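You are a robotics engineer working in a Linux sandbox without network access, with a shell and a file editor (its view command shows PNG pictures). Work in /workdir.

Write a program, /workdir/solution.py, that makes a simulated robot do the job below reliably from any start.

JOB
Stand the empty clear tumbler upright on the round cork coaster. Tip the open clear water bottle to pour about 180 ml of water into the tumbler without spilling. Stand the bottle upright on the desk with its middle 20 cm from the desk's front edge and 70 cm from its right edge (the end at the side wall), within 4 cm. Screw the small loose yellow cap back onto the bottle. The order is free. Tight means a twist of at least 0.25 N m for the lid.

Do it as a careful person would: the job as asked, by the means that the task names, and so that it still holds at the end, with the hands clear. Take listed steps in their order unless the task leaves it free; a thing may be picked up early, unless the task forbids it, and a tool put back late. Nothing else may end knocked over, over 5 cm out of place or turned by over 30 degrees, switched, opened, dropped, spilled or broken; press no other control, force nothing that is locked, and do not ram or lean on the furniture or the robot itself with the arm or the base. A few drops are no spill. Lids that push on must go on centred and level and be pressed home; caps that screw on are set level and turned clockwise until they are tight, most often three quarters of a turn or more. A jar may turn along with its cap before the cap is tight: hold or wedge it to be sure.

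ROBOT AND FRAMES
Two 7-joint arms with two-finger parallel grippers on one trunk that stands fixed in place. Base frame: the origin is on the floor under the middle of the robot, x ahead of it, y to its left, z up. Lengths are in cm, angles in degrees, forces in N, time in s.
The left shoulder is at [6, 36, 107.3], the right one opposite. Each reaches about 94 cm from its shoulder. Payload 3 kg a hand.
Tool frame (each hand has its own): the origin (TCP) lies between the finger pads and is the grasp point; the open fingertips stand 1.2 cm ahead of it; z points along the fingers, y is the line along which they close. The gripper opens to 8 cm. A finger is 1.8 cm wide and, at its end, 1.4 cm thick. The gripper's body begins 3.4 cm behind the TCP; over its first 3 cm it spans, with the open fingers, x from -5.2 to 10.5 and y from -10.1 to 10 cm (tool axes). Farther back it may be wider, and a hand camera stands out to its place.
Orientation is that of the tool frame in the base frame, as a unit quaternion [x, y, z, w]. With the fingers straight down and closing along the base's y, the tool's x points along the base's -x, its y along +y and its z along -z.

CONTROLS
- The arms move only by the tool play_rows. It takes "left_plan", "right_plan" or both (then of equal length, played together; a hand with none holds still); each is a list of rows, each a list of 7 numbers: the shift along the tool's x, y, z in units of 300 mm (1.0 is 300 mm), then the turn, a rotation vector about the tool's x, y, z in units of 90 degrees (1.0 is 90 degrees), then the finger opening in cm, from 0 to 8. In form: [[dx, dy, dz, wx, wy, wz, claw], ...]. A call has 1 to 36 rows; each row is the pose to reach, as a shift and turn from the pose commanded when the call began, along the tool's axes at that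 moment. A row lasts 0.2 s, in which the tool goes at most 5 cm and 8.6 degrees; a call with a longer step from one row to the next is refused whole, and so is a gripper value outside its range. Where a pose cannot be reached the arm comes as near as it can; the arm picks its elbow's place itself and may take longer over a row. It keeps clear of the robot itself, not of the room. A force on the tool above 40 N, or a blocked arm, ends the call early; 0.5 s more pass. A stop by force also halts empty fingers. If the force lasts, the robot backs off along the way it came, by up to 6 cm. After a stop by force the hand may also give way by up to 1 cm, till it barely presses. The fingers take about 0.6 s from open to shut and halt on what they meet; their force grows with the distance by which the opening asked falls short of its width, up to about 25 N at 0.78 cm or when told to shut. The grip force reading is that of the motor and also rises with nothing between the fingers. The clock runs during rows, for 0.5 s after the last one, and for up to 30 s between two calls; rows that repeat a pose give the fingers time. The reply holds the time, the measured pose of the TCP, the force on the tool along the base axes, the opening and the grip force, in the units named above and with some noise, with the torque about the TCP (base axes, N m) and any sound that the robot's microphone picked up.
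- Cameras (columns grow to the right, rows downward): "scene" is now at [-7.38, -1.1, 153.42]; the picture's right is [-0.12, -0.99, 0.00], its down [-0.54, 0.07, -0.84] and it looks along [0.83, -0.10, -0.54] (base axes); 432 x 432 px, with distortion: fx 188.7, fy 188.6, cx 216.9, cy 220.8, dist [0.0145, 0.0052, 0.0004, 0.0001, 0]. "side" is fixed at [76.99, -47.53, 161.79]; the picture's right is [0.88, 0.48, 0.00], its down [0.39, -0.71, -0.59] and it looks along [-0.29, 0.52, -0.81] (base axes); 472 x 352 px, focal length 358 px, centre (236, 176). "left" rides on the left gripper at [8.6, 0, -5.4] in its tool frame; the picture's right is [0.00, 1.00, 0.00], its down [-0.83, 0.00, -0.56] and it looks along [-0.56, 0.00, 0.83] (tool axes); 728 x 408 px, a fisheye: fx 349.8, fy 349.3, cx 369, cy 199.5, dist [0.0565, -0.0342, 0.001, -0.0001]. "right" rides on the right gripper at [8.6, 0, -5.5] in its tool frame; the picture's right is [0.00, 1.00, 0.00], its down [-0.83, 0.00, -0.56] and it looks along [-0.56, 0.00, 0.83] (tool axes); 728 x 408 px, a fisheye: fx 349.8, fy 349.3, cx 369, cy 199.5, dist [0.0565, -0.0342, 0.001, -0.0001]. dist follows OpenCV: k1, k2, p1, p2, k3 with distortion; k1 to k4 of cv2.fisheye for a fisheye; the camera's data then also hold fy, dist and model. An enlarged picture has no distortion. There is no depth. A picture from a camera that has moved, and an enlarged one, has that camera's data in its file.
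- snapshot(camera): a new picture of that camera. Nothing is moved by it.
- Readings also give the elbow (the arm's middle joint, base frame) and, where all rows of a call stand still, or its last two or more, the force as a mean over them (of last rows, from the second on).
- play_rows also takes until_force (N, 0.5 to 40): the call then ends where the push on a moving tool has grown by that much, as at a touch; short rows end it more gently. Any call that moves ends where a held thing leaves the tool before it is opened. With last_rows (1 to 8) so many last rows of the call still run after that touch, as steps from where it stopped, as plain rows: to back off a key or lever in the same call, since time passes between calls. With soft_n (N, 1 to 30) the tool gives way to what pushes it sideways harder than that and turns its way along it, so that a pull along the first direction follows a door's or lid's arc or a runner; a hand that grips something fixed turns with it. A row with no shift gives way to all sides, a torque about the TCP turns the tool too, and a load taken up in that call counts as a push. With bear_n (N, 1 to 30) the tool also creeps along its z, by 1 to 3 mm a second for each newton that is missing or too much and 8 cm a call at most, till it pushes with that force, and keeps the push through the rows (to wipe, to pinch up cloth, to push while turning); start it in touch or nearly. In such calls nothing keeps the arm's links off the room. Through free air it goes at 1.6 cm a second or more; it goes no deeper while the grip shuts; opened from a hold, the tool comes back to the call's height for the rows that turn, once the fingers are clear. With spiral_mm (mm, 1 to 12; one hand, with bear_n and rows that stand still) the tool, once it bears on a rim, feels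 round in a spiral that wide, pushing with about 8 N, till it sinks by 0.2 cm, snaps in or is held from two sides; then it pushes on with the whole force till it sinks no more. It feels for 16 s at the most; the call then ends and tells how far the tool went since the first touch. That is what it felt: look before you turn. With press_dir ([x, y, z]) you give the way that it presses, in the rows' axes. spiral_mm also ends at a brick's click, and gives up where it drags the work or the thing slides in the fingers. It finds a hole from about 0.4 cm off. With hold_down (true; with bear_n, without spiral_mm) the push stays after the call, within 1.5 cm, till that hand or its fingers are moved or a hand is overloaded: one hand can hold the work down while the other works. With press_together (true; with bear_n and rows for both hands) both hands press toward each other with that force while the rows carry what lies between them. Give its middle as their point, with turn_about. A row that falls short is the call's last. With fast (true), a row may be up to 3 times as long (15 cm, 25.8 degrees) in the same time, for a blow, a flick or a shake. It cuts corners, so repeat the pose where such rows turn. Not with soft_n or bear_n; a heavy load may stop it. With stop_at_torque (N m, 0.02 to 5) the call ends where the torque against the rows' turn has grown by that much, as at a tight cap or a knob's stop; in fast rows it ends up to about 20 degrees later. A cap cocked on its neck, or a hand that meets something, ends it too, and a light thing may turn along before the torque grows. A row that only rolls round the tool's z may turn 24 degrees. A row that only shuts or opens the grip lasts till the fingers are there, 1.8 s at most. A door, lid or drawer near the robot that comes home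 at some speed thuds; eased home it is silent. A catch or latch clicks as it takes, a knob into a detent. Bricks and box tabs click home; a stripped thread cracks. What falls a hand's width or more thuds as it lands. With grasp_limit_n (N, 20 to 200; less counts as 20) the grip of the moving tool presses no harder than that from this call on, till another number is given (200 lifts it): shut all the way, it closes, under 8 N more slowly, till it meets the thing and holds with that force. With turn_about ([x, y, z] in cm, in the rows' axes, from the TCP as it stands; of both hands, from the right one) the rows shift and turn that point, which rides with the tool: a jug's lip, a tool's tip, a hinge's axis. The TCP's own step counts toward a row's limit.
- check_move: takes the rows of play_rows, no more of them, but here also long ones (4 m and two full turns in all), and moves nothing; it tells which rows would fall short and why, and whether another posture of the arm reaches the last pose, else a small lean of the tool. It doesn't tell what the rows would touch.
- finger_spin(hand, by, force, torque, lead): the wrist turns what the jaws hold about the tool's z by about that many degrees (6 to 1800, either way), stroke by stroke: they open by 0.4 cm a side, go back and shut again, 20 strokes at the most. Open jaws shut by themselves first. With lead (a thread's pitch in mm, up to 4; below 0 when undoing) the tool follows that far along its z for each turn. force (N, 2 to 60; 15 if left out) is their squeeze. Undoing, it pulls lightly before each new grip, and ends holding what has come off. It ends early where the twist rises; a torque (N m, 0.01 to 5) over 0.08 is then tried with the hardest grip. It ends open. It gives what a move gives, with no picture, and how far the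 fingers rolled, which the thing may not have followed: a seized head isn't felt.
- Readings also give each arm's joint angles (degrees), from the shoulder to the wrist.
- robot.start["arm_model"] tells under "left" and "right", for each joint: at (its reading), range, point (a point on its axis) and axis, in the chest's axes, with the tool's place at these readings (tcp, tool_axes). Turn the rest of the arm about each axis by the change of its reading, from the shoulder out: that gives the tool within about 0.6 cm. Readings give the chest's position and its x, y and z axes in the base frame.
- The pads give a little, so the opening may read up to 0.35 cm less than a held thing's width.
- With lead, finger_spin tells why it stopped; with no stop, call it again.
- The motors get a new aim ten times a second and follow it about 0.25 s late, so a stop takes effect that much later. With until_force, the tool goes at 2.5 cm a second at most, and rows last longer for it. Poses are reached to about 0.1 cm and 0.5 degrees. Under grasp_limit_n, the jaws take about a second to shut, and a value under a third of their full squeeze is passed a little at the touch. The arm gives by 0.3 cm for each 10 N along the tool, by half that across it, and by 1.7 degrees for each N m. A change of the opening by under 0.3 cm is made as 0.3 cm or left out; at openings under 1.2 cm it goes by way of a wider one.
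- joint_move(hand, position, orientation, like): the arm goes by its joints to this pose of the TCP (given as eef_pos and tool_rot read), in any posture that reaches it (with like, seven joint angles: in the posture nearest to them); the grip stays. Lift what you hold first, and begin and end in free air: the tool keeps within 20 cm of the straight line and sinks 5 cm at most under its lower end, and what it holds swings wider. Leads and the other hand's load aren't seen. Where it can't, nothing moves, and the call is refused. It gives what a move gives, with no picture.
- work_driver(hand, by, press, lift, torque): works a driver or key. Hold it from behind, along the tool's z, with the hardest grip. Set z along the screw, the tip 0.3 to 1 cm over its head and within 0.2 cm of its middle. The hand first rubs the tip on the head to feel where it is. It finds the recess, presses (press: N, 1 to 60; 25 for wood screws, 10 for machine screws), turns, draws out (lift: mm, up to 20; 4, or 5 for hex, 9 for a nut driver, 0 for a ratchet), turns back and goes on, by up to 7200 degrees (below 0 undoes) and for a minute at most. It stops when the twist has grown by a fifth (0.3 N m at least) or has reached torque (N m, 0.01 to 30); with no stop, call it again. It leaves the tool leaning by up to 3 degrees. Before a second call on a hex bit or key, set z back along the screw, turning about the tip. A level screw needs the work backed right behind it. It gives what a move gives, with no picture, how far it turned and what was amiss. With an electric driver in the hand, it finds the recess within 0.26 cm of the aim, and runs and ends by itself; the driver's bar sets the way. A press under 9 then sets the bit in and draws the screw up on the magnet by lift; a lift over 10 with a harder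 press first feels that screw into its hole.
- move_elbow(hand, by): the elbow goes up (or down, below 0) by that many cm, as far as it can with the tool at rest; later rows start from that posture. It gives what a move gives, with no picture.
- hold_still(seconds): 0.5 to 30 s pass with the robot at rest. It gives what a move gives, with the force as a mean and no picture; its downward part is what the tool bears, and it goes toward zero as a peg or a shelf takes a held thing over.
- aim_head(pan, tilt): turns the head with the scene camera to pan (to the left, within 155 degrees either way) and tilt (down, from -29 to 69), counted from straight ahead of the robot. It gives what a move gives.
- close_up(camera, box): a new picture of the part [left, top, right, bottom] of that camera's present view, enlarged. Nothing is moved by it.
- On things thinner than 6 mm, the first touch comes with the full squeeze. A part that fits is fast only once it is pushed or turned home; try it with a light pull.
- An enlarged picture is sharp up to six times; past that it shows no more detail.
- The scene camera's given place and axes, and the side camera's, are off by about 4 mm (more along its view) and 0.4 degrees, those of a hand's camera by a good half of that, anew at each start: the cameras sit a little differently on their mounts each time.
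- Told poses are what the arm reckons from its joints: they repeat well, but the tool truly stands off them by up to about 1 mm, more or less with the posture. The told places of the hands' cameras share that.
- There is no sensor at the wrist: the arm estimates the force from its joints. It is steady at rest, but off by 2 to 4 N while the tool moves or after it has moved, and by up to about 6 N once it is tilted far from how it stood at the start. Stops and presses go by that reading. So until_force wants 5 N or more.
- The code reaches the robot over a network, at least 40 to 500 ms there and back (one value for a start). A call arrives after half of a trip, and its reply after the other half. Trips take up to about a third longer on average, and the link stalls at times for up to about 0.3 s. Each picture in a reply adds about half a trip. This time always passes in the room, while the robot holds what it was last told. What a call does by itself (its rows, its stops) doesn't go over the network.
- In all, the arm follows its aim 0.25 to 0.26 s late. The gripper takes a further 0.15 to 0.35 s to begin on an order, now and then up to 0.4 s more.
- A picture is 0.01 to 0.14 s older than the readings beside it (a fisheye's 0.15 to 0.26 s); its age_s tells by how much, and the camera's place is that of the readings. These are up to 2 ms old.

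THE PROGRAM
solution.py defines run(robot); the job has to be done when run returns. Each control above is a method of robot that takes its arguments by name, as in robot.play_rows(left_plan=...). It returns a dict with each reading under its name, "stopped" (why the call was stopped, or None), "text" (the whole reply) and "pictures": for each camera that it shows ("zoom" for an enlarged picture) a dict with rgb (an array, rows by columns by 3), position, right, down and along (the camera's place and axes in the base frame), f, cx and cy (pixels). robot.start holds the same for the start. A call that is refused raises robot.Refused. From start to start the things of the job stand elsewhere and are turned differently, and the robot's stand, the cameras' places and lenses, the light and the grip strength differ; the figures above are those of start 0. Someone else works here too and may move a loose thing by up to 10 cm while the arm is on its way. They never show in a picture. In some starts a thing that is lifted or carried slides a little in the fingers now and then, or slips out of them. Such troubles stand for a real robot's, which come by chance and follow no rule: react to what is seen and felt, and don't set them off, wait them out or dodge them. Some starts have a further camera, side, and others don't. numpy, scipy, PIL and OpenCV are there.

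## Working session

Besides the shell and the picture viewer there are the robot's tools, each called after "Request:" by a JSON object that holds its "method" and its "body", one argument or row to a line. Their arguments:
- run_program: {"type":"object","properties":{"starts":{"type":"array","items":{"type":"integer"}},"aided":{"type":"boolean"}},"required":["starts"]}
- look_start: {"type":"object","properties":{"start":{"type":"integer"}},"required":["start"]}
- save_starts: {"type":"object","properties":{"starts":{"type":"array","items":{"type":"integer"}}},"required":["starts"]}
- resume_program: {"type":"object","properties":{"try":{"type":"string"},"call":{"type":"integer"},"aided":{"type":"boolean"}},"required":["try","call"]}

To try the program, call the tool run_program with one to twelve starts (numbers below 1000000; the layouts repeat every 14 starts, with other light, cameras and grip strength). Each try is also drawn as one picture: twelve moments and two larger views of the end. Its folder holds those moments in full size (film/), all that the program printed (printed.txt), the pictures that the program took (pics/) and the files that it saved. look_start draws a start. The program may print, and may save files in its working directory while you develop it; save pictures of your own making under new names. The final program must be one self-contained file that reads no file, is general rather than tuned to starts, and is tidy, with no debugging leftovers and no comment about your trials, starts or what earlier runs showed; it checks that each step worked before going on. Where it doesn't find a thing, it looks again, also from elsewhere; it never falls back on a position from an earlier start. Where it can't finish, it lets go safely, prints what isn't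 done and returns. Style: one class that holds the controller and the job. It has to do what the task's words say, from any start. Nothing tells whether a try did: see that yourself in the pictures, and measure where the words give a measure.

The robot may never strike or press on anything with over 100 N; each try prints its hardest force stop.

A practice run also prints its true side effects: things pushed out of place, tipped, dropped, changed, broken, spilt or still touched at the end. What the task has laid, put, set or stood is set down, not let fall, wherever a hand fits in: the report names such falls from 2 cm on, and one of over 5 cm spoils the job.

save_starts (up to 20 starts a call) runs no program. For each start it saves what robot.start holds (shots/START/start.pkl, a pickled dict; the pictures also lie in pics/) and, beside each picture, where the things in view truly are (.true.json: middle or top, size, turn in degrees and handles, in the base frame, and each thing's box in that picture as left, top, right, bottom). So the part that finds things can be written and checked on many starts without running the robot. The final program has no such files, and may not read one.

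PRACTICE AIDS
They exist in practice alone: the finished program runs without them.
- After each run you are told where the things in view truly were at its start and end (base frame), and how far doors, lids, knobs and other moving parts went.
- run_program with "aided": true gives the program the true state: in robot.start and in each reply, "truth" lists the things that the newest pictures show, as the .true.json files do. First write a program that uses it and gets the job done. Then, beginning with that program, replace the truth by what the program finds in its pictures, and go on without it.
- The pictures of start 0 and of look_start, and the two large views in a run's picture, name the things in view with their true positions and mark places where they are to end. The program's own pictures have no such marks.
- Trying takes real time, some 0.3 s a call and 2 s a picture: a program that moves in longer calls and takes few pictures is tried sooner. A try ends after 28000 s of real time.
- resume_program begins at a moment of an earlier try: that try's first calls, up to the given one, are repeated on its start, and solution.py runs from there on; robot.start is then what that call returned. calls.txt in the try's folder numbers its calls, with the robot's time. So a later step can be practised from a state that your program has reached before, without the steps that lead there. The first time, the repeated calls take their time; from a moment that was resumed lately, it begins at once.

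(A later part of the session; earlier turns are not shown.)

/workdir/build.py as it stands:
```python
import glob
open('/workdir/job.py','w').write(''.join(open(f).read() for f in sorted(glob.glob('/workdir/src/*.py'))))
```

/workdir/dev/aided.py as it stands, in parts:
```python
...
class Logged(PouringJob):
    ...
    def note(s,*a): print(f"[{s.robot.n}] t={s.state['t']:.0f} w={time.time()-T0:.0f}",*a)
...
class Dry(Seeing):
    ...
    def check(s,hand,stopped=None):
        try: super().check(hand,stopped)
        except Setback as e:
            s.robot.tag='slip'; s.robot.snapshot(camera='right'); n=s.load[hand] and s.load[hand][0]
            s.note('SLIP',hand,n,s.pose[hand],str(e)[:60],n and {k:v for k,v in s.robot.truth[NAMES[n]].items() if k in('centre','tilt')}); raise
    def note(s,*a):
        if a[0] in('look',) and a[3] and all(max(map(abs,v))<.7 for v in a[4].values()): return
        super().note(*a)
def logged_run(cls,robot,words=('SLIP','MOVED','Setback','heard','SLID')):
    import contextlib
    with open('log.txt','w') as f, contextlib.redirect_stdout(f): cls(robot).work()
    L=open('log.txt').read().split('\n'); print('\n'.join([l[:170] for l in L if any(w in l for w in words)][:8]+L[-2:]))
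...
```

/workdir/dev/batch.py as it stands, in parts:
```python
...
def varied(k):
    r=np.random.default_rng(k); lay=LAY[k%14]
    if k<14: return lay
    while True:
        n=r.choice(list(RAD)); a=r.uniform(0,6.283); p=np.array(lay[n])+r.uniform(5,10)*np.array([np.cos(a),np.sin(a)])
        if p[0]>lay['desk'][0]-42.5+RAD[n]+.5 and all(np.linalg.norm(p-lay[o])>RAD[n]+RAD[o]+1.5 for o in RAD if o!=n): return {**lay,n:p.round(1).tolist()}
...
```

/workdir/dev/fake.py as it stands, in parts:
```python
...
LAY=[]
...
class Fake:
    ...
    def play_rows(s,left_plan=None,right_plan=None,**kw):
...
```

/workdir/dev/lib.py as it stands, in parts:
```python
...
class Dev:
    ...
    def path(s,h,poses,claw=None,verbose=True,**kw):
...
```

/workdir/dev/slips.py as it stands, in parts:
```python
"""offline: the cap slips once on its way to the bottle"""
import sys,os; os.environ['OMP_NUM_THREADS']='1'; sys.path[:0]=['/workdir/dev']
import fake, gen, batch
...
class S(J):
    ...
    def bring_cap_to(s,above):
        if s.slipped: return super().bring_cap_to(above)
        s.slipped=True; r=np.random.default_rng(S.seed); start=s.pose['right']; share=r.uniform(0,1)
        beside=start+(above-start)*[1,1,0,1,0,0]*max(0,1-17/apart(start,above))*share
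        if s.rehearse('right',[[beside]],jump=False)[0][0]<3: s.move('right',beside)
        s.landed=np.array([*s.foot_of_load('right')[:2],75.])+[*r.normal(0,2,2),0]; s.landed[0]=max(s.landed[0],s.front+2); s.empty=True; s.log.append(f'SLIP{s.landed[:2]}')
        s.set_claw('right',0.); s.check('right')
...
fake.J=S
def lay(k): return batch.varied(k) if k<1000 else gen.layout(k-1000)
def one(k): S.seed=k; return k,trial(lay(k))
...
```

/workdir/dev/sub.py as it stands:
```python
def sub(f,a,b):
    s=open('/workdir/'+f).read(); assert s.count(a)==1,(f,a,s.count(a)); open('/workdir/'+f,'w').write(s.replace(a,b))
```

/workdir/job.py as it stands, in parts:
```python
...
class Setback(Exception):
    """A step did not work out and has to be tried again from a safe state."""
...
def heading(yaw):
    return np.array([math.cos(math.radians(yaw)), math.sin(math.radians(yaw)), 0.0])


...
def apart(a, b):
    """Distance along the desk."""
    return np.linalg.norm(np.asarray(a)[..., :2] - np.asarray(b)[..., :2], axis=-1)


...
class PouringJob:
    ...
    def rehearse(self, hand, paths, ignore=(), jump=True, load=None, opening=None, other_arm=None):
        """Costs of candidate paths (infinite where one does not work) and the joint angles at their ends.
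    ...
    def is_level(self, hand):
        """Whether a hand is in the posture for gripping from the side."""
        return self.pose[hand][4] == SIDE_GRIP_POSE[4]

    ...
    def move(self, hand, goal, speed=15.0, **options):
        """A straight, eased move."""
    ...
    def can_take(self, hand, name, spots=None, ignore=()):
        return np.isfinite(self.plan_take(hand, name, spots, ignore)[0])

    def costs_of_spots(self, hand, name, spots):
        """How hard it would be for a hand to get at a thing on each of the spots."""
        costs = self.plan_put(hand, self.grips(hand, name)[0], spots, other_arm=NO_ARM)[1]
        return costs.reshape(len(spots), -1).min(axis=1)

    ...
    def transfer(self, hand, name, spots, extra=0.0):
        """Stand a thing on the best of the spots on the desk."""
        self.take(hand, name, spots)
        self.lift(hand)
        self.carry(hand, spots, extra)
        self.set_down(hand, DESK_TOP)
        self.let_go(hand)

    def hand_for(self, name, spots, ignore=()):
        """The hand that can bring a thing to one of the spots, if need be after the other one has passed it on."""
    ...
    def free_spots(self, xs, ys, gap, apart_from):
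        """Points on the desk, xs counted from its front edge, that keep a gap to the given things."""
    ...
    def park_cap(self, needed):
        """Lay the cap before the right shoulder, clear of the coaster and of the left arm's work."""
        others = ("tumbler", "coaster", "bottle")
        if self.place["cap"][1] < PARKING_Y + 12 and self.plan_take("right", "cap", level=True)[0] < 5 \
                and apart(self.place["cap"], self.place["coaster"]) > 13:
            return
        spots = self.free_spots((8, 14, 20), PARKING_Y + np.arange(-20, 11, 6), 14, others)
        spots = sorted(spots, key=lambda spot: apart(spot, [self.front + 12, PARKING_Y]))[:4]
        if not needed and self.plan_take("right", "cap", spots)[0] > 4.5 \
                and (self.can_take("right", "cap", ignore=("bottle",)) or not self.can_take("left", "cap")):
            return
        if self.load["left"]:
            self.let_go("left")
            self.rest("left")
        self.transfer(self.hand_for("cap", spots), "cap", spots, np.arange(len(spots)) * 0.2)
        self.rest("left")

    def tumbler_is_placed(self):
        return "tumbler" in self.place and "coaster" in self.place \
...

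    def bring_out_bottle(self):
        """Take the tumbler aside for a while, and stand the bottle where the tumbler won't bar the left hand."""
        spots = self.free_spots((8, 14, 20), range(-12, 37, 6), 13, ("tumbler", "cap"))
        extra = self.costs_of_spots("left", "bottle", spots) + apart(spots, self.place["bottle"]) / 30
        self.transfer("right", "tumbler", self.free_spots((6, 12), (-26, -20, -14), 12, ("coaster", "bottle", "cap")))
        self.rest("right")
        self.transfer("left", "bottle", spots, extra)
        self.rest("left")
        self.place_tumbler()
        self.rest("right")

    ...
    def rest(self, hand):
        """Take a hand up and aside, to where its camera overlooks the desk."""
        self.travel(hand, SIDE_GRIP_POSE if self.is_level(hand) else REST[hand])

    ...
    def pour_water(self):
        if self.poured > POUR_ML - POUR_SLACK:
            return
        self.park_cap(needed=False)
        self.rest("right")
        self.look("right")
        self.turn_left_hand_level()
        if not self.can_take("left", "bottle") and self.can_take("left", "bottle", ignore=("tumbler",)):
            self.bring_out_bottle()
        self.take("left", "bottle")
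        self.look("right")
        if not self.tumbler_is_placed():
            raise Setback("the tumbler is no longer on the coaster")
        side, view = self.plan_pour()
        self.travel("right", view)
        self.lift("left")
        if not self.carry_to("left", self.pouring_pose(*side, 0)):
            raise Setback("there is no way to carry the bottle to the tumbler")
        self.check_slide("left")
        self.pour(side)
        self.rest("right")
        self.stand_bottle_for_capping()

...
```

```bash
cd /workdir; python - <<'E'
import sys; sys.path.insert(0,'/workdir/dev')
from sub import sub
sub('dev/slips.py',"s.landed[0]=max(s.landed[0],s.front+2);","""
        if os.environ.get('NEAR'):
            d=(start-above)[:3]*[1,1,0]; s.landed=s.place['bottle']+heading(math.degrees(math.atan2(d[1],d[0]))+r.normal(0,20))*r.uniform(5.5,14)
        s.landed[0]=max(s.landed[0],s.front+2);""".replace('\n        if','\n        if',1))
t=open('/workdir/dev/slips.py').read().replace('0]; \n','0]\n'); open('/workdir/dev/slips.py','w').write(t)
sub('dev/slips.py',"def lay(k): return batch.varied(k)","def lay(k): return (LAY[k%14] if os.environ.get('NEAR') else batch.varied(k))")
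E
time NEAR=1 python dev/slips.py 0 56; cut -d'|' -f1 /tmp/slips.txt | cut -c1-150 | grep -v "slipped out cpu"
```

```text
0 FAIL the cap slipped out; the right hand can't get at the cap cpu7 sim170 n83 | r:cap[80. 12.] put[ 72. -36.]y80 r:tumbler[80.  0.] put[76.8  1.3]y80 l:bottle[-35.  90.] pour(-35, 1) view50,12 put[68. 11.]y-40 r:cap[10.  0.] SLIP[69.5 -1.3]
3 FAIL the cap slipped out; the right hand can't get at the cap cpu7 sim166 n84 | r:cap[10.  0.] put[ 66. -36.]y20 r:tumbler[20.  0.] put[ 64.9 -11.9]y20 l:bottle[-30.  90.] pour(-50, 1) view40,12 put[68. -1.]y-50 r:cap[10.  0.] SLIP[66.4 -7.1]
4 FAIL the cap slipped out; the right hand can't get at the cap cpu7 sim169 n83 | r:cap[20.  0.] put[ 72. -36.]y20 r:tumbler[20.  0.] put[79.5  0.4]y80 l:bottle[-45.  90.] pour(-35, 1) view50,12 elbow put[68. 11.]y-45 r:cap[10.  0.] SLIP[71.3  0.9]
5 FAIL the cap slipped out; the right hand can't get at the cap cpu7 sim171 n83 | r:cap[40. 12.] put[ 72. -36.]y40 r:tumbler[40.  0.] put[79.5  0.9]y90 l:bottle[-45.  90.] pour(-40, 1) view50,12 elbow put[68. 11.]y-50 r:cap[10.  0.] SLIP[69.4  5.2]
7 FAIL the cap slipped out; the right hand can't get at the cap cpu6 sim163 n81 | r:cap[20. 12.] put[ 77. -24.]y20 r:tumbler[20.  0.] put[69.9 -6.7]y20 l:bottle[-45.  90.] pour(-45, 1) view40,12 elbow put[73.  5.]y-45 r:cap[10.  0.] SLIP[71.6 -2.9]
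11 FAIL the cap slipped out; the right hand can't get at the cap cpu9 sim196 n92 | r:tumbler[10.  0.] put[73.7  6.4]y100 l:bottle[-40.  90.] pour(-35, 1) view50,12 put[ 59. -16.]y-60 r:cap[-30.  12.] put[ 67. -36.]y-30 l:bottle[-60.  90.] r:cap[-30.   0.] SLIP[ 60.4 -22.6]
12 FAIL the cap slipped out; the right hand can't get at the cap cpu9 sim173 n85 | r:cap[10. 12.] put[ 72. -36.]y10 r:tumbler[10.  0.] put[66.3 -3.5]y10 l:bottle[-25.  90.] pour(-45, 1) view40,12 put[68.  8.]y-45 r:cap[10.  0.] SLIP[70.9  0. ]
13 FAIL the cap slipped out; the right hand can't get at the cap cpu7 sim166 n82 | r:cap[80.  0.] put[ 67. -36.]y80 r:tumbler[80.  0.] put[62.7  0.2]y80 l:bottle[-40.  90.] pour(-45, 1) view50,12 put[63. 14.]y-45 r:cap[10.  0.] SLIP[63.6  7.9]
16 FAIL the cap slipped out; the right hand can't get at the cap cpu8 sim173 n83 | r:cap[60. 12.] put[ 77. -36.]y60 r:tumbler[60. 10.] put[84.5 -4.3]y-20 l:bottle[-35.  90.] pour(-30, 1) view60,12 elbow put[73.  5.]y-50 r:cap[10.  0.] SLIP[77.8 -4.7]
17 FAIL the cap slipped out; the right hand can't get at the cap cpu7 sim165 n83 | r:cap[10.  0.] put[ 66. -36.]y20 r:tumbler[20.  0.] put[ 64.9 -11.9]y20 l:bottle[-30.  90.] pour(-50, 1) view40,12 put[68. -1.]y-50 r:cap[10.  0.] SLIP[64.5 -7.4]
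20 FAIL the cap slipped out; the right hand can't get at the cap cpu8 sim173 n83 | r:cap[90. 12.] put[ 72. -36.]y90 r:tumbler[90.  0.] put[79.5 -2. ]y90 l:bottle[-40.  90.] pour(-35, 1) view60,12 elbow put[68. 11.]y-50 r:cap[10.  0.] SLIP[69.7  2.2]
21 FAIL the cap slipped out; the right hand can't get at the cap cpu7 sim163 n81 | r:cap[20. 12.] put[ 77. -24.]y20 r:tumbler[20.  0.] put[69.9 -6.7]y20 l:bottle[-45.  90.] pour(-45, 1) view40,12 elbow put[73.  5.]y-45 r:cap[10.  0.] SLIP[80.2 -3.1]
25 FAIL the cap slipped out; the right hand can't get at the cap cpu8 sim196 n92 | r:tumbler[10.  0.] put[73.7  6.4]y100 l:bottle[-40.  90.] pour(-35, 1) view50,12 put[ 59. -16.]y-60 r:cap[-30.  12.] put[ 67. -36.]y-30 l:bottle[-60.  90.] r:cap[-30.   0.] SLIP[ 56.8 -21.1]
26 FAIL the cap slipped out; the right hand can't get at the cap cpu8 sim173 n85 | r:cap[10. 12.] put[ 72. -36.]y10 r:tumbler[10.  0.] put[66.3 -3.5]y10 l:bottle[-25.  90.] pour(-45, 1) view40,12 put[68.  8.]y-45 r:cap[10.  0.] SLIP[75.4 -2. ]
27 FAIL the cap slipped out; the right hand can't get at the cap cpu6 sim166 n82 | r:cap[80.  0.] put[ 67. -36.]y80 r:tumbler[80.  0.] put[62.7  0.2]y80 l:bottle[-40.  90.] pour(-45, 1) view50,12 put[63. 14.]y-45 r:cap[10.  0.] SLIP[59.1  1.2]
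28 FAIL the cap slipped out; the right hand can't get at the cap cpu7 sim170 n83 | r:cap[80. 12.] put[ 72. -36.]y80 r:tumbler[80.  0.] put[76.8  1.3]y80 l:bottle[-35.  90.] pour(-35, 1) view50,12 put[68. 11.]y-40 r:cap[10.  0.] SLIP[67.4  5.1]
29 FAIL the cap slipped out; the right hand can't get at the cap cpu11 sim178 n86 | r:cap[10.  0.] put[ 72. -36.]y20 r:tumbler[20.  0.] put[63.7 13.7]y20 l:bottle[-75.  90.] pour(-50, 1) view60,12 put[64. -7.]y-30 r:cap[10.  0.] SLIP[ 65.4 -13.5]
31 FAIL the cap slipped out; the right hand can't get at the cap cpu8 sim165 n83 | r:cap[10.  0.] put[ 66. -36.]y20 r:tumbler[20.  0.] put[ 64.9 -11.9]y20 l:bottle[-30.  90.] pour(-50, 1) view40,12 put[68. -1.]y-50 r:cap[10.  0.] SLIP[ 63.7 -11.4]
32 FAIL the cap slipped out; the right hand can't get at the cap cpu7 sim167 n83 | r:cap[20.  0.] put[ 72. -36.]y20 r:tumbler[20.  0.] put[79.5  0.4]y80 l:bottle[-45.  90.] pour(-35, 1) view50,12 elbow put[68. 11.]y-45 r:cap[10.  0.] SLIP[71.5  0.2]
34 FAIL the cap slipped out; the right hand can't get at the cap cpu7 sim173 n83 | r:cap[90. 12.] put[ 72. -36.]y90 r:tumbler[90.  0.] put[79.5 -2. ]y90 l:bottle[-40.  90.] pour(-35, 1) view60,12 elbow put[68. 11.]y-50 r:cap[10.  0.] SLIP[70.4  1.7]
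35 FAIL the cap slipped out; the right hand can't get at the cap cpu7 sim164 n82 | r:cap[20. 12.] put[ 77. -24.]y20 r:tumbler[20.  0.] put[69.9 -6.7]y20 l:bottle[-45.  90.] pour(-45, 1) view40,12 elbow put[73.  5.]y-45 r:cap[10.  0.] SLIP[75.4 -0.8]
37 FAIL the cap slipped out; the right hand can't get at the cap cpu9 sim172 n85 | r:cap[0. 0.] put[ 78. -42.]y0 r:tumbler[ 0. 10.] put[78.8  6.2]y0 l:bottle[-20.  90.] pour(-45, 1) view40,12 elbow put[68. 11.]y-45 r:cap[10.  0.] SLIP[71.3  3.5]
40 FAIL the cap slipped out; the right hand can't get at the cap cpu9 sim172 n84 | r:cap[10. 12.] put[ 72. -36.]y10 r:tumbler[10.  0.] put[66.3 -3.5]y10 l:bottle[-25.  90.] pour(-45, 1) view40,12 put[68.  8.]y-45 r:cap[10.  0.] SLIP[72.  -2.6]
41 FAIL the cap slipped out; the right hand can't get at the cap cpu7 sim166 n82 | r:cap[80.  0.] put[ 67. -36.]y80 r:tumbler[80.  0.] put[62.7  0.2]y80 l:bottle[-40.  90.] pour(-45, 1) view50,12 put[63. 14.]y-45 r:cap[10.  0.] SLIP[66.2  1.7]
42 FAIL the cap slipped out; the right hand can't get at the cap cpu7 sim170 n83 | r:cap[80. 12.] put[ 72. -36.]y80 r:tumbler[80.  0.] put[76.8  1.3]y80 l:bottle[-35.  90.] pour(-35, 1) view50,12 put[68. 11.]y-40 r:cap[10.  0.] SLIP[70.5  5.2]
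44 FAIL the cap slipped out; the right hand can't get at the cap cpu7 sim172 n83 | r:cap[60. 12.] put[ 77. -36.]y60 r:tumbler[60. 10.] put[84.5 -4.3]y-20 l:bottle[-35.  90.] pour(-30, 1) view60,12 elbow put[73.  5.]y-50 r:cap[10.  0.] SLIP[76.3 -1.1]
45 FAIL the cap slipped out; the right hand can't get at the cap cpu8 sim165 n83 | r:cap[10.  0.] put[ 66. -36.]y20 r:tumbler[20.  0.] put[ 64.9 -11.9]y20 l:bottle[-30.  90.] pour(-50, 1) view40,12 put[68. -1.]y-50 r:cap[10.  0.] SLIP[ 70.3 -10.6]
46 FAIL the cap slipped out; the right hand can't get at the cap cpu7 sim169 n83 | r:cap[20.  0.] put[ 72. -36.]y20 r:tumbler[20.  0.] put[79.5  0.4]y80 l:bottle[-45.  90.] pour(-35, 1) view50,12 elbow put[68. 11.]y-45 r:cap[10.  0.] SLIP[72.5 -1.7]
48 FAIL the cap slipped out; the right hand can't get at the cap cpu7 sim173 n83 | r:cap[90. 12.] put[ 72. -36.]y90 r:tumbler[90.  0.] put[79.5 -2. ]y90 l:bottle[-40.  90.] pour(-35, 1) view60,12 elbow put[68. 11.]y-50 r:cap[10.  0.] SLIP[74.   1.7]
49 FAIL the cap slipped out; the right hand can't get at the cap cpu7 sim164 n82 | r:cap[20. 12.] put[ 77. -24.]y20 r:tumbler[20.  0.] put[69.9 -6.7]y20 l:bottle[-45.  90.] pour(-45, 1) view40,12 elbow put[73.  5.]y-45 r:cap[10.  0.] SLIP[68.8 -5.2]
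51 FAIL the cap slipped out; the right hand can't get at the cap cpu9 sim173 n85 | r:cap[0. 0.] put[ 78. -42.]y0 r:tumbler[ 0. 10.] put[78.8  6.2]y0 l:bottle[-20.  90.] pour(-45, 1) view40,12 elbow put[68. 11.]y-45 r:cap[10.  0.] SLIP[75.1  1.1]
53 FAIL the cap slipped out; the right hand can't get at the cap cpu8 sim196 n92 | r:tumbler[10.  0.] put[73.7  6.4]y100 l:bottle[-40.  90.] pour(-35, 1) view50,12 put[ 59. -16.]y-60 r:cap[-30.  12.] put[ 67. -36.]y-30 l:bottle[-60.  90.] r:cap[-30.   0.] SLIP[ 59.4 -22.4]
54 FAIL the cap slipped out; the right hand can't get at the cap cpu8 sim173 n85 | r:cap[10. 12.] put[ 72. -36.]y10 r:tumbler[10.  0.] put[66.3 -3.5]y10 l:bottle[-25.  90.] pour(-45, 1) view40,12 put[68.  8.]y-45 r:cap[10.  0.] SLIP[72.   3.2]
55 FAIL the cap slipped out; the right hand can't get at the cap cpu7 sim166 n82 | r:cap[80.  0.] put[ 67. -36.]y80 r:tumbler[80.  0.] put[62.7  0.2]y80 l:bottle[-40.  90.] pour(-45, 1) view50,12 put[63. 14.]y-45 r:cap[10.  0.] SLIP[68.4  5.9]
failed 34 of 56 [0, 3, 4, 5, 7, 11, 12, 13, 16, 17, 20, 21, 25, 26, 27, 28, 29, 31, 32, 34, 35, 37, 40, 41, 42, 44, 45, 46, 48, 49, 51, 53, 54, 55]
0 FAIL the cap slipped out; the right hand can't get at the cap cpu7 sim170 n83 
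1 ok after the cap slipped out; the right hand can't get at the cap cpu12 sim260 n127 
2 ok after the cap slipped out; the right hand can't get at the cap cpu9 sim257 n122 
3 FAIL the cap slipped out; the right hand can't get at the cap cpu7 sim166 n84 
4 FAIL the cap slipped out; the right hand can't get at the cap cpu7 sim169 n83 
5 FAIL the cap slipped out; the right hand can't get at the cap cpu7 sim171 n83 
6 ok after the cap slipped out; the right hand can't get at the cap cpu9 sim270 n125 
7 FAIL the cap slipped out; the right hand can't get at the cap cpu6 sim163 n81 
9 ok after the cap slipped out; the right hand can't get at the cap cpu12 sim268 n127 
11 FAIL the cap slipped out; the right hand can't get at the cap cpu9 sim196 n92 
12 FAIL the cap slipped out; the right hand can't get at the cap cpu9 sim173 n85 
13 FAIL the cap slipped out; the right hand can't get at the cap cpu7 sim166 n82 
14 ok after the cap slipped out; the right hand can't get at the cap cpu10 sim259 n125 
16 FAIL the cap slipped out; the right hand can't get at the cap cpu8 sim173 n83 
17 FAIL the cap slipped out; the right hand can't get at the cap cpu7 sim165 n83 
19 ok after the cap slipped out; the right hand can't get at the cap cpu9 sim258 n125 
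20 FAIL the cap slipped out; the right hand can't get at the cap cpu8 sim173 n83 
21 FAIL the cap slipped out; the right hand can't get at the cap cpu7 sim163 n81 
22 ok after the cap slipped out; the right hand can't get at the cap cpu11 sim262 n122 
23 ok after the cap slipped out; the right hand can't get at the cap cpu11 sim260 n127 
25 FAIL the cap slipped out; the right hand can't get at the cap cpu8 sim196 n92 
26 FAIL the cap slipped out; the right hand can't get at the cap cpu8 sim173 n85 
27 FAIL the cap slipped out; the right hand can't get at the cap cpu6 sim166 n82 
28 FAIL the cap slipped out; the right hand can't get at the cap cpu7 sim170 n83 
29 FAIL the cap slipped out; the right hand can't get at the cap cpu11 sim178 n86 
31 FAIL the cap slipped out; the right hand can't get at the cap cpu8 sim165 n83 
32 FAIL the cap slipped out; the right hand can't get at the cap cpu7 sim167 n83 
33 ok after the cap slipped out; the right hand can't get at the cap cpu9 sim257 n125 
34 FAIL the cap slipped out; the right hand can't get at the cap cpu7 sim173 n83 
35 FAIL the cap slipped out; the right hand can't get at the cap cpu7 sim164 n82 
37 FAIL the cap slipped out; the right hand can't get at the cap cpu9 sim172 n85 
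38 ok after the cap slipped out; the right hand can't get at the cap cpu12 sim263 n124 
40 FAIL the cap slipped out; the right hand can't get at the cap cpu9 sim172 n84 
41 FAIL the cap slipped out; the right hand can't get at the cap cpu7 sim166 n82 
42 FAIL the cap slipped out; the right hand can't get at the cap cpu7 sim170 n83 
44 FAIL the cap slipped out; the right hand can't get at the cap cpu7 sim172 n83 
45 FAIL the cap slipped out; the right hand can't get at the cap cpu8 sim165 n83 
46 FAIL the cap slipped out; the right hand can't get at the cap cpu7 sim169 n83 
48 FAIL the cap slipped out; the right hand can't get at the cap cpu7 sim173 n83 
49 FAIL the cap slipped out; the right hand can't get at the cap cpu7 sim164 n82 
50 ok after the cap slipped out; the right hand can't get at the cap cpu10 sim262 n122 
51 FAIL the cap slipped out; the right hand can't get at the cap cpu9 sim173 n85 
53 FAIL the cap slipped out; the right hand can't get at the cap cpu8 sim196 n92 
54 FAIL the cap slipped out; the right hand can't get at the cap cpu8 sim173 n85 
55 FAIL the cap slipped out; the right hand can't get at the cap cpu7 sim166 n82 
real	3m59.059s
user	7m39.426s
sys	0m1.455s
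```

```bash
cd /workdir; grep -H "SLIP" runs/*/log.txt runs/*/printed.txt 2>/dev/null | grep -v "made" | cut -c1-200 | sort -u | head -30; grep -l "cap slipped" runs/*/printed.txt
```

```text
runs/024_start113/log.txt:[63] t=111 w=269 SLIP left bottle [ 37.94  17.19  84.67 -42.77  90.   180.  ] the arm fell short {'centre': [38.2, 16.9, 87.3], 'tilt': 0}
runs/024_start113/printed.txt:[63] t=111 w=269 SLIP left bottle [ 37.94  17.19  84.67 -42.77  90.   180.  ] the arm fell short {'centre': [38.2, 16.9, 87.3], 'tilt': 0}
runs/024_start116/log.txt:[11] t=18 w=38 SLIP right None [69.46  5.8  84.77 20.04  0.    0.  ] stopped in row 4 (right hand): the force on the tool passed  None
runs/024_start116/log.txt:[86] t=145 w=377 SLIP right cap [ 69.91 -10.73  78.1   26.35   0.     0.  ] the cap slipped out {'centre': [70.4, -16.2, 75.6], 'tilt': 0}
runs/024_start116/printed.txt:[11] t=18 w=38 SLIP right None [69.46  5.8  84.77 20.04  0.    0.  ] stopped in row 4 (right hand): the force on the tool passed  None
runs/024_start116/printed.txt:[86] t=145 w=377 SLIP right cap [ 69.91 -10.73  78.1   26.35   0.     0.  ] the cap slipped out {'centre': [70.4, -16.2, 75.6], 'tilt': 0}
runs/024_start123/log.txt:[96] t=184 w=483 SLIP right cap [ 61.22 -17.17  99.01  26.93   0.     0.  ] the cap slipped out {'centre': [62.3, -21.0, 75.6], 'tilt': 0}
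runs/024_start123/printed.txt:[96] t=184 w=483 SLIP right cap [ 61.22 -17.17  99.01  26.93   0.     0.  ] the cap slipped out {'centre': [62.3, -21.0, 75.6], 'tilt': 0}
runs/031_start140/log.txt:[17] t=32 w=78 SLIP right cap [ 78.53 -13.21  78.15  81.79  12.     0.  ] the cap slipped out {'centre': [76.8, -11.5, 75.6], 'tilt': 0}
runs/031_start140/log.txt:[37] t=67 w=150 SLIP right cap [ 78.43 -28.48  78.05  21.56   0.     0.  ] the cap slipped out {'centre': [79.9, -22.5, 75.6], 'tilt': 0}
runs/031_start140/printed.txt:[17] t=32 w=78 SLIP right cap [ 78.53 -13.21  78.15  81.79  12.     0.  ] the cap slipped out {'centre': [76.8, -11.5, 75.6], 'tilt': 0}
runs/031_start140/printed.txt:[37] t=67 w=150 SLIP right cap [ 78.43 -28.48  78.05  21.56   0.     0.  ] the cap slipped out {'centre': [79.9, -22.5, 75.6], 'tilt': 0}
runs/041_start169/log.txt:[119] t=254 w=947 SLIP right cap [ 67.96 -20.64  87.17  19.7    0.     0.  ] the cap slipped out {'centre': [68.2, -20.5, 75.6], 'tilt': 0}
runs/041_start169/printed.txt:[119] t=254 w=947 SLIP right cap [ 67.96 -20.64  87.17  19.7    0.     0.  ] the cap slipped out {'centre': [68.2, -20.5, 75.6], 'tilt': 0}
runs/022_start100/printed.txt
runs/022_start101/printed.txt
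runs/022_start103/printed.txt
runs/023_start100/printed.txt
runs/023_start101/printed.txt
runs/023_start103/printed.txt
runs/023_start106/printed.txt
runs/024_start116/printed.txt
runs/024_start123/printed.txt
runs/031_start140/printed.txt
runs/032_start1001/printed.txt
runs/032_start1006/printed.txt
runs/033_start1012/printed.txt
runs/035_start1014/printed.txt
runs/035_start1018/printed.txt
runs/035_start1021/printed.txt
runs/041_start169/printed.txt
```

```bash
cd /workdir; cat > /tmp/e.py <<'E'
import sys; sys.path.insert(0,'/workdir/dev')
from sub import sub
import glob
def where(t): return [f[len('/workdir/'):] for f in glob.glob('/workdir/src/*.py') if t in open(f).read()][0]
def s(a,b): sub(where(a),a,b)
s('''    def costs_of_spots(self''','''    def is_barred(self, hand, name, by):
        return not self.can_take(hand, name) and self.can_take(hand, name, ignore=(by,))

    def costs_of_spots(self''')
s('''        if not self.can_take("left", "bottle") and self.can_take("left", "bottle", ignore=("tumbler",)):
''','''        if self.is_barred("left", "bottle", by="tumbler"):
''')
s('''            self.rest("left")
        self.transfer(self.hand_for("cap", spots)''','''            self.rest("left")
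        if self.is_level("left") and self.is_barred("right", "cap", by="bottle"):
            self.transfer("left", "bottle", *self.spots_aside())
            self.rest("left")
        self.transfer(self.hand_for("cap", spots)''')
s('''    def bring_out_bottle(self):
        """Take the tumbler aside for a while, and stand the bottle where the tumbler won't bar the left hand."""
        spots = self.free_spots((8, 14, 20), range(-12, 37, 6), 13, ("tumbler", "cap"))
        extra = self.costs_of_spots("left", "bottle", spots) + apart(spots, self.place["bottle"]) / 30
''','''    def spots_aside(self):
        """Spots where the bottle stands out of the way and in the left hand's reach, with their costs."""
        spots = self.free_spots((8, 14, 20), range(-12, 37, 6), 13, ("tumbler", "cap"))
        extra = self.costs_of_spots("left", "bottle", spots) + apart(spots, self.place["bottle"]) / 30
        return spots, extra + np.maximum(20 - apart(spots, self.place["cap"]), 0)

    def bring_out_bottle(self):
        """Take the tumbler aside for a while, and stand the bottle where the tumbler won't bar the left hand."""
        spots, extra = self.spots_aside()
''')
E
python /tmp/e.py && python build.py && awk 'length>120' job.py; time NEAR=1 python dev/slips.py 0 56 | cut -c1-110,200-
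```

```text
0 FAIL the cap slipped out; the right hand can't get at the cap cpu9 sim170 n83 | r:cap[80. 12.] put[ 72. -36.68. 11.]y-40 r:cap[10.  0.] SLIP[69.5 -1.3]
3 FAIL the cap slipped out; the right hand can't get at the cap cpu9 sim166 n84 | r:cap[10.  0.] put[ 66. -36.t[68. -1.]y-50 r:cap[10.  0.] SLIP[66.4 -7.1]
7 FAIL the cap slipped out; the right hand can't get at the cap cpu8 sim163 n81 | r:cap[20. 12.] put[ 77. -24.w put[73.  5.]y-45 r:cap[10.  0.] SLIP[71.6 -2.9]
12 FAIL the cap slipped out; the right hand can't get at the cap cpu10 sim173 n85 | r:cap[10. 12.] put[ 72. -3t[68.  8.]y-45 r:cap[10.  0.] SLIP[70.9  0. ]
13 FAIL the cap slipped out; the right hand can't get at the cap cpu8 sim166 n82 | r:cap[80.  0.] put[ 67. -36[63. 14.]y-45 r:cap[10.  0.] SLIP[63.6  7.9]
16 FAIL the cap slipped out; the right hand can't get at the cap cpu9 sim173 n83 | r:cap[60. 12.] put[ 77. -36bow put[73.  5.]y-50 r:cap[10.  0.] SLIP[77.8 -4.7]
17 FAIL the cap slipped out; the right hand can't get at the cap cpu9 sim165 n83 | r:cap[10.  0.] put[ 66. -36ut[68. -1.]y-50 r:cap[10.  0.] SLIP[64.5 -7.4]
21 FAIL the cap slipped out; the right hand can't get at the cap cpu9 sim163 n81 | r:cap[20. 12.] put[ 77. -24ow put[73.  5.]y-45 r:cap[10.  0.] SLIP[80.2 -3.1]
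26 FAIL the cap slipped out; the right hand can't get at the cap cpu10 sim173 n85 | r:cap[10. 12.] put[ 72. -3t[68.  8.]y-45 r:cap[10.  0.] SLIP[75.4 -2. ]
27 FAIL the cap slipped out; the right hand can't get at the cap cpu8 sim166 n82 | r:cap[80.  0.] put[ 67. -36[63. 14.]y-45 r:cap[10.  0.] SLIP[59.1  1.2]
31 FAIL the cap slipped out; the right hand can't get at the cap cpu8 sim165 n83 | r:cap[10.  0.] put[ 66. -36ut[68. -1.]y-50 r:cap[10.  0.] SLIP[ 63.7 -11.4]
35 FAIL the cap slipped out; the right hand can't get at the cap cpu8 sim164 n82 | r:cap[20. 12.] put[ 77. -24ow put[73.  5.]y-45 r:cap[10.  0.] SLIP[75.4 -0.8]
37 FAIL the cap slipped out; the right hand can't get at the cap cpu11 sim172 n85 | r:cap[0. 0.] put[ 78. -42.put[68. 11.]y-45 r:cap[10.  0.] SLIP[71.3  3.5]
40 FAIL the cap slipped out; the right hand can't get at the cap cpu10 sim172 n84 | r:cap[10. 12.] put[ 72. -3t[68.  8.]y-45 r:cap[10.  0.] SLIP[72.  -2.6]
41 FAIL the cap slipped out; the right hand can't get at the cap cpu8 sim166 n82 | r:cap[80.  0.] put[ 67. -36[63. 14.]y-45 r:cap[10.  0.] SLIP[66.2  1.7]
42 FAIL the cap slipped out; the right hand can't get at the cap cpu9 sim170 n83 | r:cap[80. 12.] put[ 72. -36[68. 11.]y-40 r:cap[10.  0.] SLIP[70.5  5.2]
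45 FAIL the cap slipped out; the right hand can't get at the cap cpu8 sim165 n83 | r:cap[10.  0.] put[ 66. -36ut[68. -1.]y-50 r:cap[10.  0.] SLIP[ 70.3 -10.6]
46 FAIL the cap slipped out; the right hand can't get at the cap cpu9 sim169 n83 | r:cap[20.  0.] put[ 72. -36ow put[68. 11.]y-45 r:cap[10.  0.] SLIP[72.5 -1.7]
48 FAIL the cap slipped out; the right hand can't get at the cap cpu8 sim173 n83 | r:cap[90. 12.] put[ 72. -36ow put[68. 11.]y-50 r:cap[10.  0.] SLIP[74.   1.7]
49 FAIL the cap slipped out; the right hand can't get at the cap cpu8 sim164 n82 | r:cap[20. 12.] put[ 77. -24ow put[73.  5.]y-45 r:cap[10.  0.] SLIP[68.8 -5.2]
51 FAIL the cap slipped out; the right hand can't get at the cap cpu11 sim173 n85 | r:cap[0. 0.] put[ 78. -42.put[68. 11.]y-45 r:cap[10.  0.] SLIP[75.1  1.1]
54 FAIL the cap slipped out; the right hand can't get at the cap cpu10 sim173 n85 | r:cap[10. 12.] put[ 72. -3t[68.  8.]y-45 r:cap[10.  0.] SLIP[72.   3.2]
55 FAIL the cap slipped out; the right hand can't get at the cap cpu8 sim166 n82 | r:cap[80.  0.] put[ 67. -36[63. 14.]y-45 r:cap[10.  0.] SLIP[68.4  5.9]
failed 23 of 56 [0, 3, 7, 12, 13, 16, 17, 21, 26, 27, 31, 35, 37, 40, 41, 42, 45, 46, 48, 49, 51, 54, 55]
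real	4m39.030s
user	8m54.685s
sys	0m1.735s
```

```bash
cd /workdir; cat >> dev/aided.py <<'E'
class CapDrop(Dry):
    """lets the cap go once on its way to the bottle"""
    share=.6; done=False; near=False
    def bring_cap_to(s,above):
        if s.done: return super().bring_cap_to(above)
        s.done=True; start=s.pose['right']
        for gap in np.arange(9 if s.near else 17,40):
            b=start+(above-start)*[1,1,0,1,0,0]*max(0,1-gap/apart(start,above))*s.share
            if np.isfinite(s.rehearse('right',[[b]],jump=False)[0][0]): break
        s.move('right',b,8); s.state=s.robot.play_rows(right_plan=[[0,0,0,0,0,0,4.]]*4+[[0,0,0,0,0,0,0]]*6); s.note('SLIP made',gap,b,s.place['bottle']); s.check('right')
class CapDropNear(CapDrop):
    share=1.; near=True
    def is_barred(s,hand,name,by):
        if name=='cap' and s.poured and s.done and not getattr(s,'b',0): s.b=1; s.note('SLIP barred',super().is_barred(hand,name,by)); return True
        return super().is_barred(hand,name,by)
    def look_from_afar(s,hand,name):
        super().look_from_afar(hand,name)
        if s.done and not getattr(s,'b',0): raise Setback('made')
E
cat > solution.py <<'E'
import sys, os; sys.path.insert(0, '/workdir/dev'); import aided
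def run(robot):
    n = int(os.getcwd().rsplit('start', 1)[1].split('/')[0]) if 'start' in os.getcwd() else 0
    cls = {183: aided.CapDropNear, 174: aided.CapDropNear, 178: aided.CapDropNear}.get(n, aided.CapDrop)
    print(cls.__name__)
    aided.logged_run(cls, robot, ('SLIP', 'MOVED', 'Setback', 'heard', 'SLID'))
E
```

```text
(no output)
```

Request:
{"method": "run_program", "body": {
  "starts": [169,183,174,178,179,181],
  "aided": true
}}

```text
start 169: the program ran to its end; ended at 313 s after 142 calls; force stops 0; side effects: none; picture: runs/042_start169/film.png
truly, at the start (base frame, cm): tumbler middle [78.2, -21.9, 79.6], turned -76.0 degrees; coaster top [63.7, 13.7, 75.6], turned 26.0 degrees; water bottle middle [80.1, 9.4, 85.6], turned -75.0 degrees; desk top [100.5, -2.0, 75.0], turned -90.0 degrees; coaster middle [63.7, 13.7, 75.3], turned 26.0 degrees; lid middle [69.0, 1.7, 75.6], turned -90.0 degrees
truly, at the end (base frame, cm): tumbler middle [63.6, 13.6, 80.2], turned -73.0 degrees; coaster top [63.7, 13.7, 75.6], turned 26.0 degrees; water bottle middle [78.1, -13.8, 85.6], turned -28.0 degrees; desk top [100.5, -2.0, 75.0], turned -90.0 degrees; lid middle [78.1, -13.8, 96.0], turned 36.0 degrees
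truly, parts that move: desk left drawer slides from 0 (shut) to 380 (open) mm: 0 at the start, 0 to 0 on the way, 0 at the end; desk right drawer slides from 0 (shut) to 380 (open) mm: 0 at the start, 0 to 0 on the way, 0 at the end; hand vacuum power button slides from 0 (shut) to 2 (open) mm: -0 at the start, -0 to -0 on the way, -0 at the end
CapDrop
[83] t=194 w=732 SLIP made 17 [ 69.76 -28.64  78.05  15.3    0.     0.  ] [63.71 -7.1  75.  ]
[84] t=194 w=734 SLIP right cap [ 69.76 -28.64  78.05  15.3    0.     0.  ] the cap slipped out {'centre': [69.8, -28.6, 75.6], 'tilt': 0}
Setback: the cap slipped out
Done, with 180 ml in the tumbler

start 183: the program ran to its end; ended at 457 s after 207 calls; force stops 0; side effects: none; picture: runs/042_start183/film.png
truly, at the start (base frame, cm): tumbler middle [78.2, -21.9, 79.6], turned -76.0 degrees; coaster top [63.7, 13.7, 75.6], turned 26.0 degrees; water bottle middle [80.1, 9.4, 85.6], turned -75.0 degrees; desk top [100.5, -2.0, 75.0], turned -90.0 degrees; coaster middle [63.7, 13.7, 75.3], turned 26.0 degrees; lid middle [69.0, 1.7, 75.6], turned -90.0 degrees
truly, at the end (base frame, cm): tumbler middle [64.0, 13.7, 80.2], turned -74.0 degrees; coaster top [63.7, 13.7, 75.6], turned 26.0 degrees; water bottle middle [78.3, -14.3, 85.6], turned -50.0 degrees; desk top [100.5, -2.0, 75.0], turned -90.0 degrees; lid middle [78.3, -14.3, 96.0], turned 42.0 degrees
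truly, parts that move: desk left drawer slides from 0 (shut) to 380 (open) mm: 0 at the start, 0 to 0 on the way, 0 at the end; desk right drawer slides from 0 (shut) to 380 (open) mm: 0 at the start, 0 to 0 on the way, 0 at the end; hand vacuum power button slides from 0 (shut) to 2 (open) mm: -0 at the start, -0 to -0 on the way, -0 at the end
CapDropNear
[83] t=194 w=722 SLIP made 14 [ 67.96 -20.52  78.05  20.69   0.     0.  ] [64.24 -7.04 75.  ]
[84] t=194 w=724 SLIP right cap [ 67.96 -20.52  78.05  20.69   0.     0.  ] the cap slipped out {'centre': [67.9, -20.6, 75.6], 'tilt': 0}
Setback: the cap slipped out
Setback: made
[99] t=219 w=816 SLIP barred False
Done, with 180 ml in the tumbler

start 174: the program ran to its end; ended at 451 s after 222 calls; force stops 0; side effects: none; picture: runs/042_start174/film.png
truly, at the start (base frame, cm): tumbler middle [69.1, -19.5, 79.6], turned -4.0 degrees; coaster top [79.5, -2.0, 75.6], turned -90.0 degrees; water bottle middle [71.5, 13.4, 85.6], turned -121.0 degrees; desk top [100.5, -2.0, 75.0], turned -90.0 degrees
truly, at the end (base frame, cm): tumbler middle [79.2, -2.2, 80.2], turned 0.0 degrees; coaster top [79.5, -2.0, 75.6], turned -90.0 degrees; water bottle middle [77.8, -13.9, 85.6], turned -130.0 degrees; desk top [100.5, -2.0, 75.0], turned -90.0 degrees; lid middle [77.8, -13.9, 96.0], turned 144.0 degrees
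truly, parts that move: desk left drawer slides from 0 (shut) to 380 (open) mm: 0 at the start, 0 to 0 on the way, 0 at the end; desk right drawer slides from 0 (shut) to 380 (open) mm: 0 at the start, 0 to 0 on the way, 0 at the end; hand vacuum power button slides from 0 (shut) to 2 (open) mm: -0 at the start, -0 to -0 on the way, -0 at the end; desk cleaner bottle trigger turns from 0 (shut) to 20 (open) degrees: -0 at the start, -0 to -0 on the way, -0 at the end
CapDropNear
Setback: it found no way there; nothing moved
[87] t=184 w=617 SLIP made 15 [69.2  -3.99 78.05 30.48  0.    0.  ] [67.97 10.97 75.  ]
[88] t=184 w=620 SLIP right cap [69.2  -3.99 78.05 30.48  0.    0.  ] the cap slipped out {'centre': [68.9, -4.4, 75.6], 'tilt': 0}
Setback: the cap slipped out
Setback: made
[103] t=209 w=708 SLIP barred False
  [162] ['heard: thud']
[163] t=327 w=1071 SLIP right cap [ 68.79 -16.67  99.04  38.9    0.     0.  ] the cap slipped out {'centre': [73.4, -20.0, 75.6], 'tilt': 0}
Done, with 180 ml in the tumbler

start 178: the program ran to its end; ended at 453 s after 201 calls; force stops 0; side effects: none; picture: runs/042_start178/film.png
truly, at the start (base frame, cm): tumbler middle [61.1, -13.6, 79.6], turned -75.0 degrees; coaster top [61.0, 18.7, 75.6], turned 12.0 degrees; water bottle middle [71.4, 18.0, 85.6], turned -90.0 degrees; desk top [95.5, 3.0, 75.0], turned -90.0 degrees; coaster middle [61.0, 18.7, 75.3], turned 12.0 degrees; lid middle [61.9, 8.0, 75.6], turned -90.0 degrees
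truly, at the end (base frame, cm): tumbler middle [61.0, 18.6, 80.2], turned -149.0 degrees; coaster top [61.1, 18.8, 75.6], turned 12.0 degrees; water bottle middle [73.2, -9.1, 85.6], turned -20.0 degrees; desk top [95.5, 3.0, 75.0], turned -90.0 degrees; lid middle [73.2, -9.1, 96.0], turned 18.0 degrees; coaster middle [61.1, 18.8, 75.3], turned 12.0 degrees
truly, parts that move: desk left drawer slides from 0 (shut) to 380 (open) mm: 0 at the start, 0 to 0 on the way, 0 at the end; desk right drawer slides from 0 (shut) to 380 (open) mm: 0 at the start, 0 to 0 on the way, 0 at the end; hand vacuum power button slides from 0 (shut) to 2 (open) mm: -0 at the start, -0 to -0 on the way, -0 at the end
CapDropNear
[81] t=198 w=725 SLIP made 14 [ 62.05 -14.58  78.05  28.34   0.     0.  ] [58.93 -0.95 75.  ]
[82] t=198 w=728 SLIP right cap [ 62.05 -14.58  78.05  28.34   0.     0.  ] the cap slipped out {'centre': [62.0, -14.5, 75.6], 'tilt': 0}
Setback: the cap slipped out
Setback: made
[97] t=224 w=823 SLIP barred False
Done, with 180 ml in the tumbler

start 179: the program ran to its end; ended at 351 s after 169 calls; force stops 0; side effects: none; picture: runs/042_start179/film.png
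truly, at the start (base frame, cm): tumbler middle [57.3, 1.0, 79.6], turned 33.0 degrees; coaster top [73.7, 6.4, 75.6], turned 89.0 degrees; water bottle middle [66.3, 17.3, 85.6], turned 166.0 degrees; desk top [95.5, 3.0, 75.0], turned -90.0 degrees; lid middle [64.0, 9.3, 75.6], turned -90.0 degrees
truly, at the end (base frame, cm): tumbler middle [73.8, 6.2, 80.2], turned 126.0 degrees; coaster top [73.8, 6.4, 75.6], turned 89.0 degrees; water bottle middle [73.0, -9.2, 85.6], turned 141.0 degrees; desk top [95.5, 3.0, 75.0], turned -90.0 degrees; lid middle [73.0, -9.2, 96.0], turned 35.0 degrees
truly, parts that move: desk left drawer slides from 0 (shut) to 380 (open) mm: 0 at the start, 0 to 0 on the way, 0 at the end; desk right drawer slides from 0 (shut) to 380 (open) mm: 0 at the start, 0 to 0 on the way, 0 at the end; desk cleaner bottle trigger turns from 0 (shut) to 20 (open) degrees: -0 at the start, -0 to -0 on the way, -0 at the end; hand vacuum power button slides from 0 (shut) to 2 (open) mm: -0 at the start, -0 to -0 on the way, -0 at the end
CapDrop
[17] t=31 w=93 SLIP right tumbler [56.79  4.68 86.71 10.    0.    0.  ] the tumbler slipped out {'centre': [57.2, 1.2, 81.3], 'tilt': 4}
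Setback: the tumbler slipped out
[40] t=72 w=234 SLID down right tumbler [73.84  6.21 76.12] 0.33
[111] t=235 w=822 SLIP made 17 [ 65.74 -33.83  78.05 -22.08   0.     0.  ] [ 58.9  -16.19  75.  ]
[112] t=235 w=824 SLIP right cap [ 65.74 -33.83  78.05 -22.08   0.     0.  ] the cap slipped out {'centre': [65.6, -33.7, 75.6], 'tilt': 0}
Setback: the cap slipped out
Done, with 180 ml in the tumbler

start 181: the program ran to its end; ended at 297 s after 141 calls; force stops 0; side effects: none; picture: runs/042_start181/film.png
truly, at the start (base frame, cm): tumbler middle [68.0, -15.7, 79.6], turned -25.0 degrees; coaster top [62.7, 0.2, 75.6], turned -172.0 degrees; water bottle middle [65.3, 19.6, 85.6], turned 4.0 degrees; desk top [95.5, 3.0, 75.0], turned -90.0 degrees
truly, at the end (base frame, cm): tumbler middle [62.5, 0.5, 80.2], turned -31.0 degrees; coaster top [62.7, 0.2, 75.6], turned -172.0 degrees; water bottle middle [73.3, -9.7, 85.6], turned 0.0 degrees; desk top [95.5, 3.0, 75.0], turned -90.0 degrees; lid middle [73.3, -9.7, 96.0], turned 19.0 degrees
truly, parts that move: desk left drawer slides from 0 (shut) to 380 (open) mm: 0 at the start, 0 to 0 on the way, 0 at the end; desk right drawer slides from 0 (shut) to 380 (open) mm: 0 at the start, 0 to 0 on the way, 0 at the end; hand vacuum power button slides from 0 (shut) to 2 (open) mm: -0 at the start, -0 to -0 on the way, -0 at the end
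CapDrop
[80] t=167 w=603 SLIP made 17 [ 65.56 -16.15  78.05  25.85   0.     0.  ] [63.09 13.95 75.  ]
[81] t=167 w=606 SLIP right cap [ 65.56 -16.15  78.05  25.85   0.     0.  ] the cap slipped out {'centre': [64.5, -15.2, 75.6], 'tilt': 0}
Setback: the cap slipped out
Done, with 180 ml in the tumbler
```

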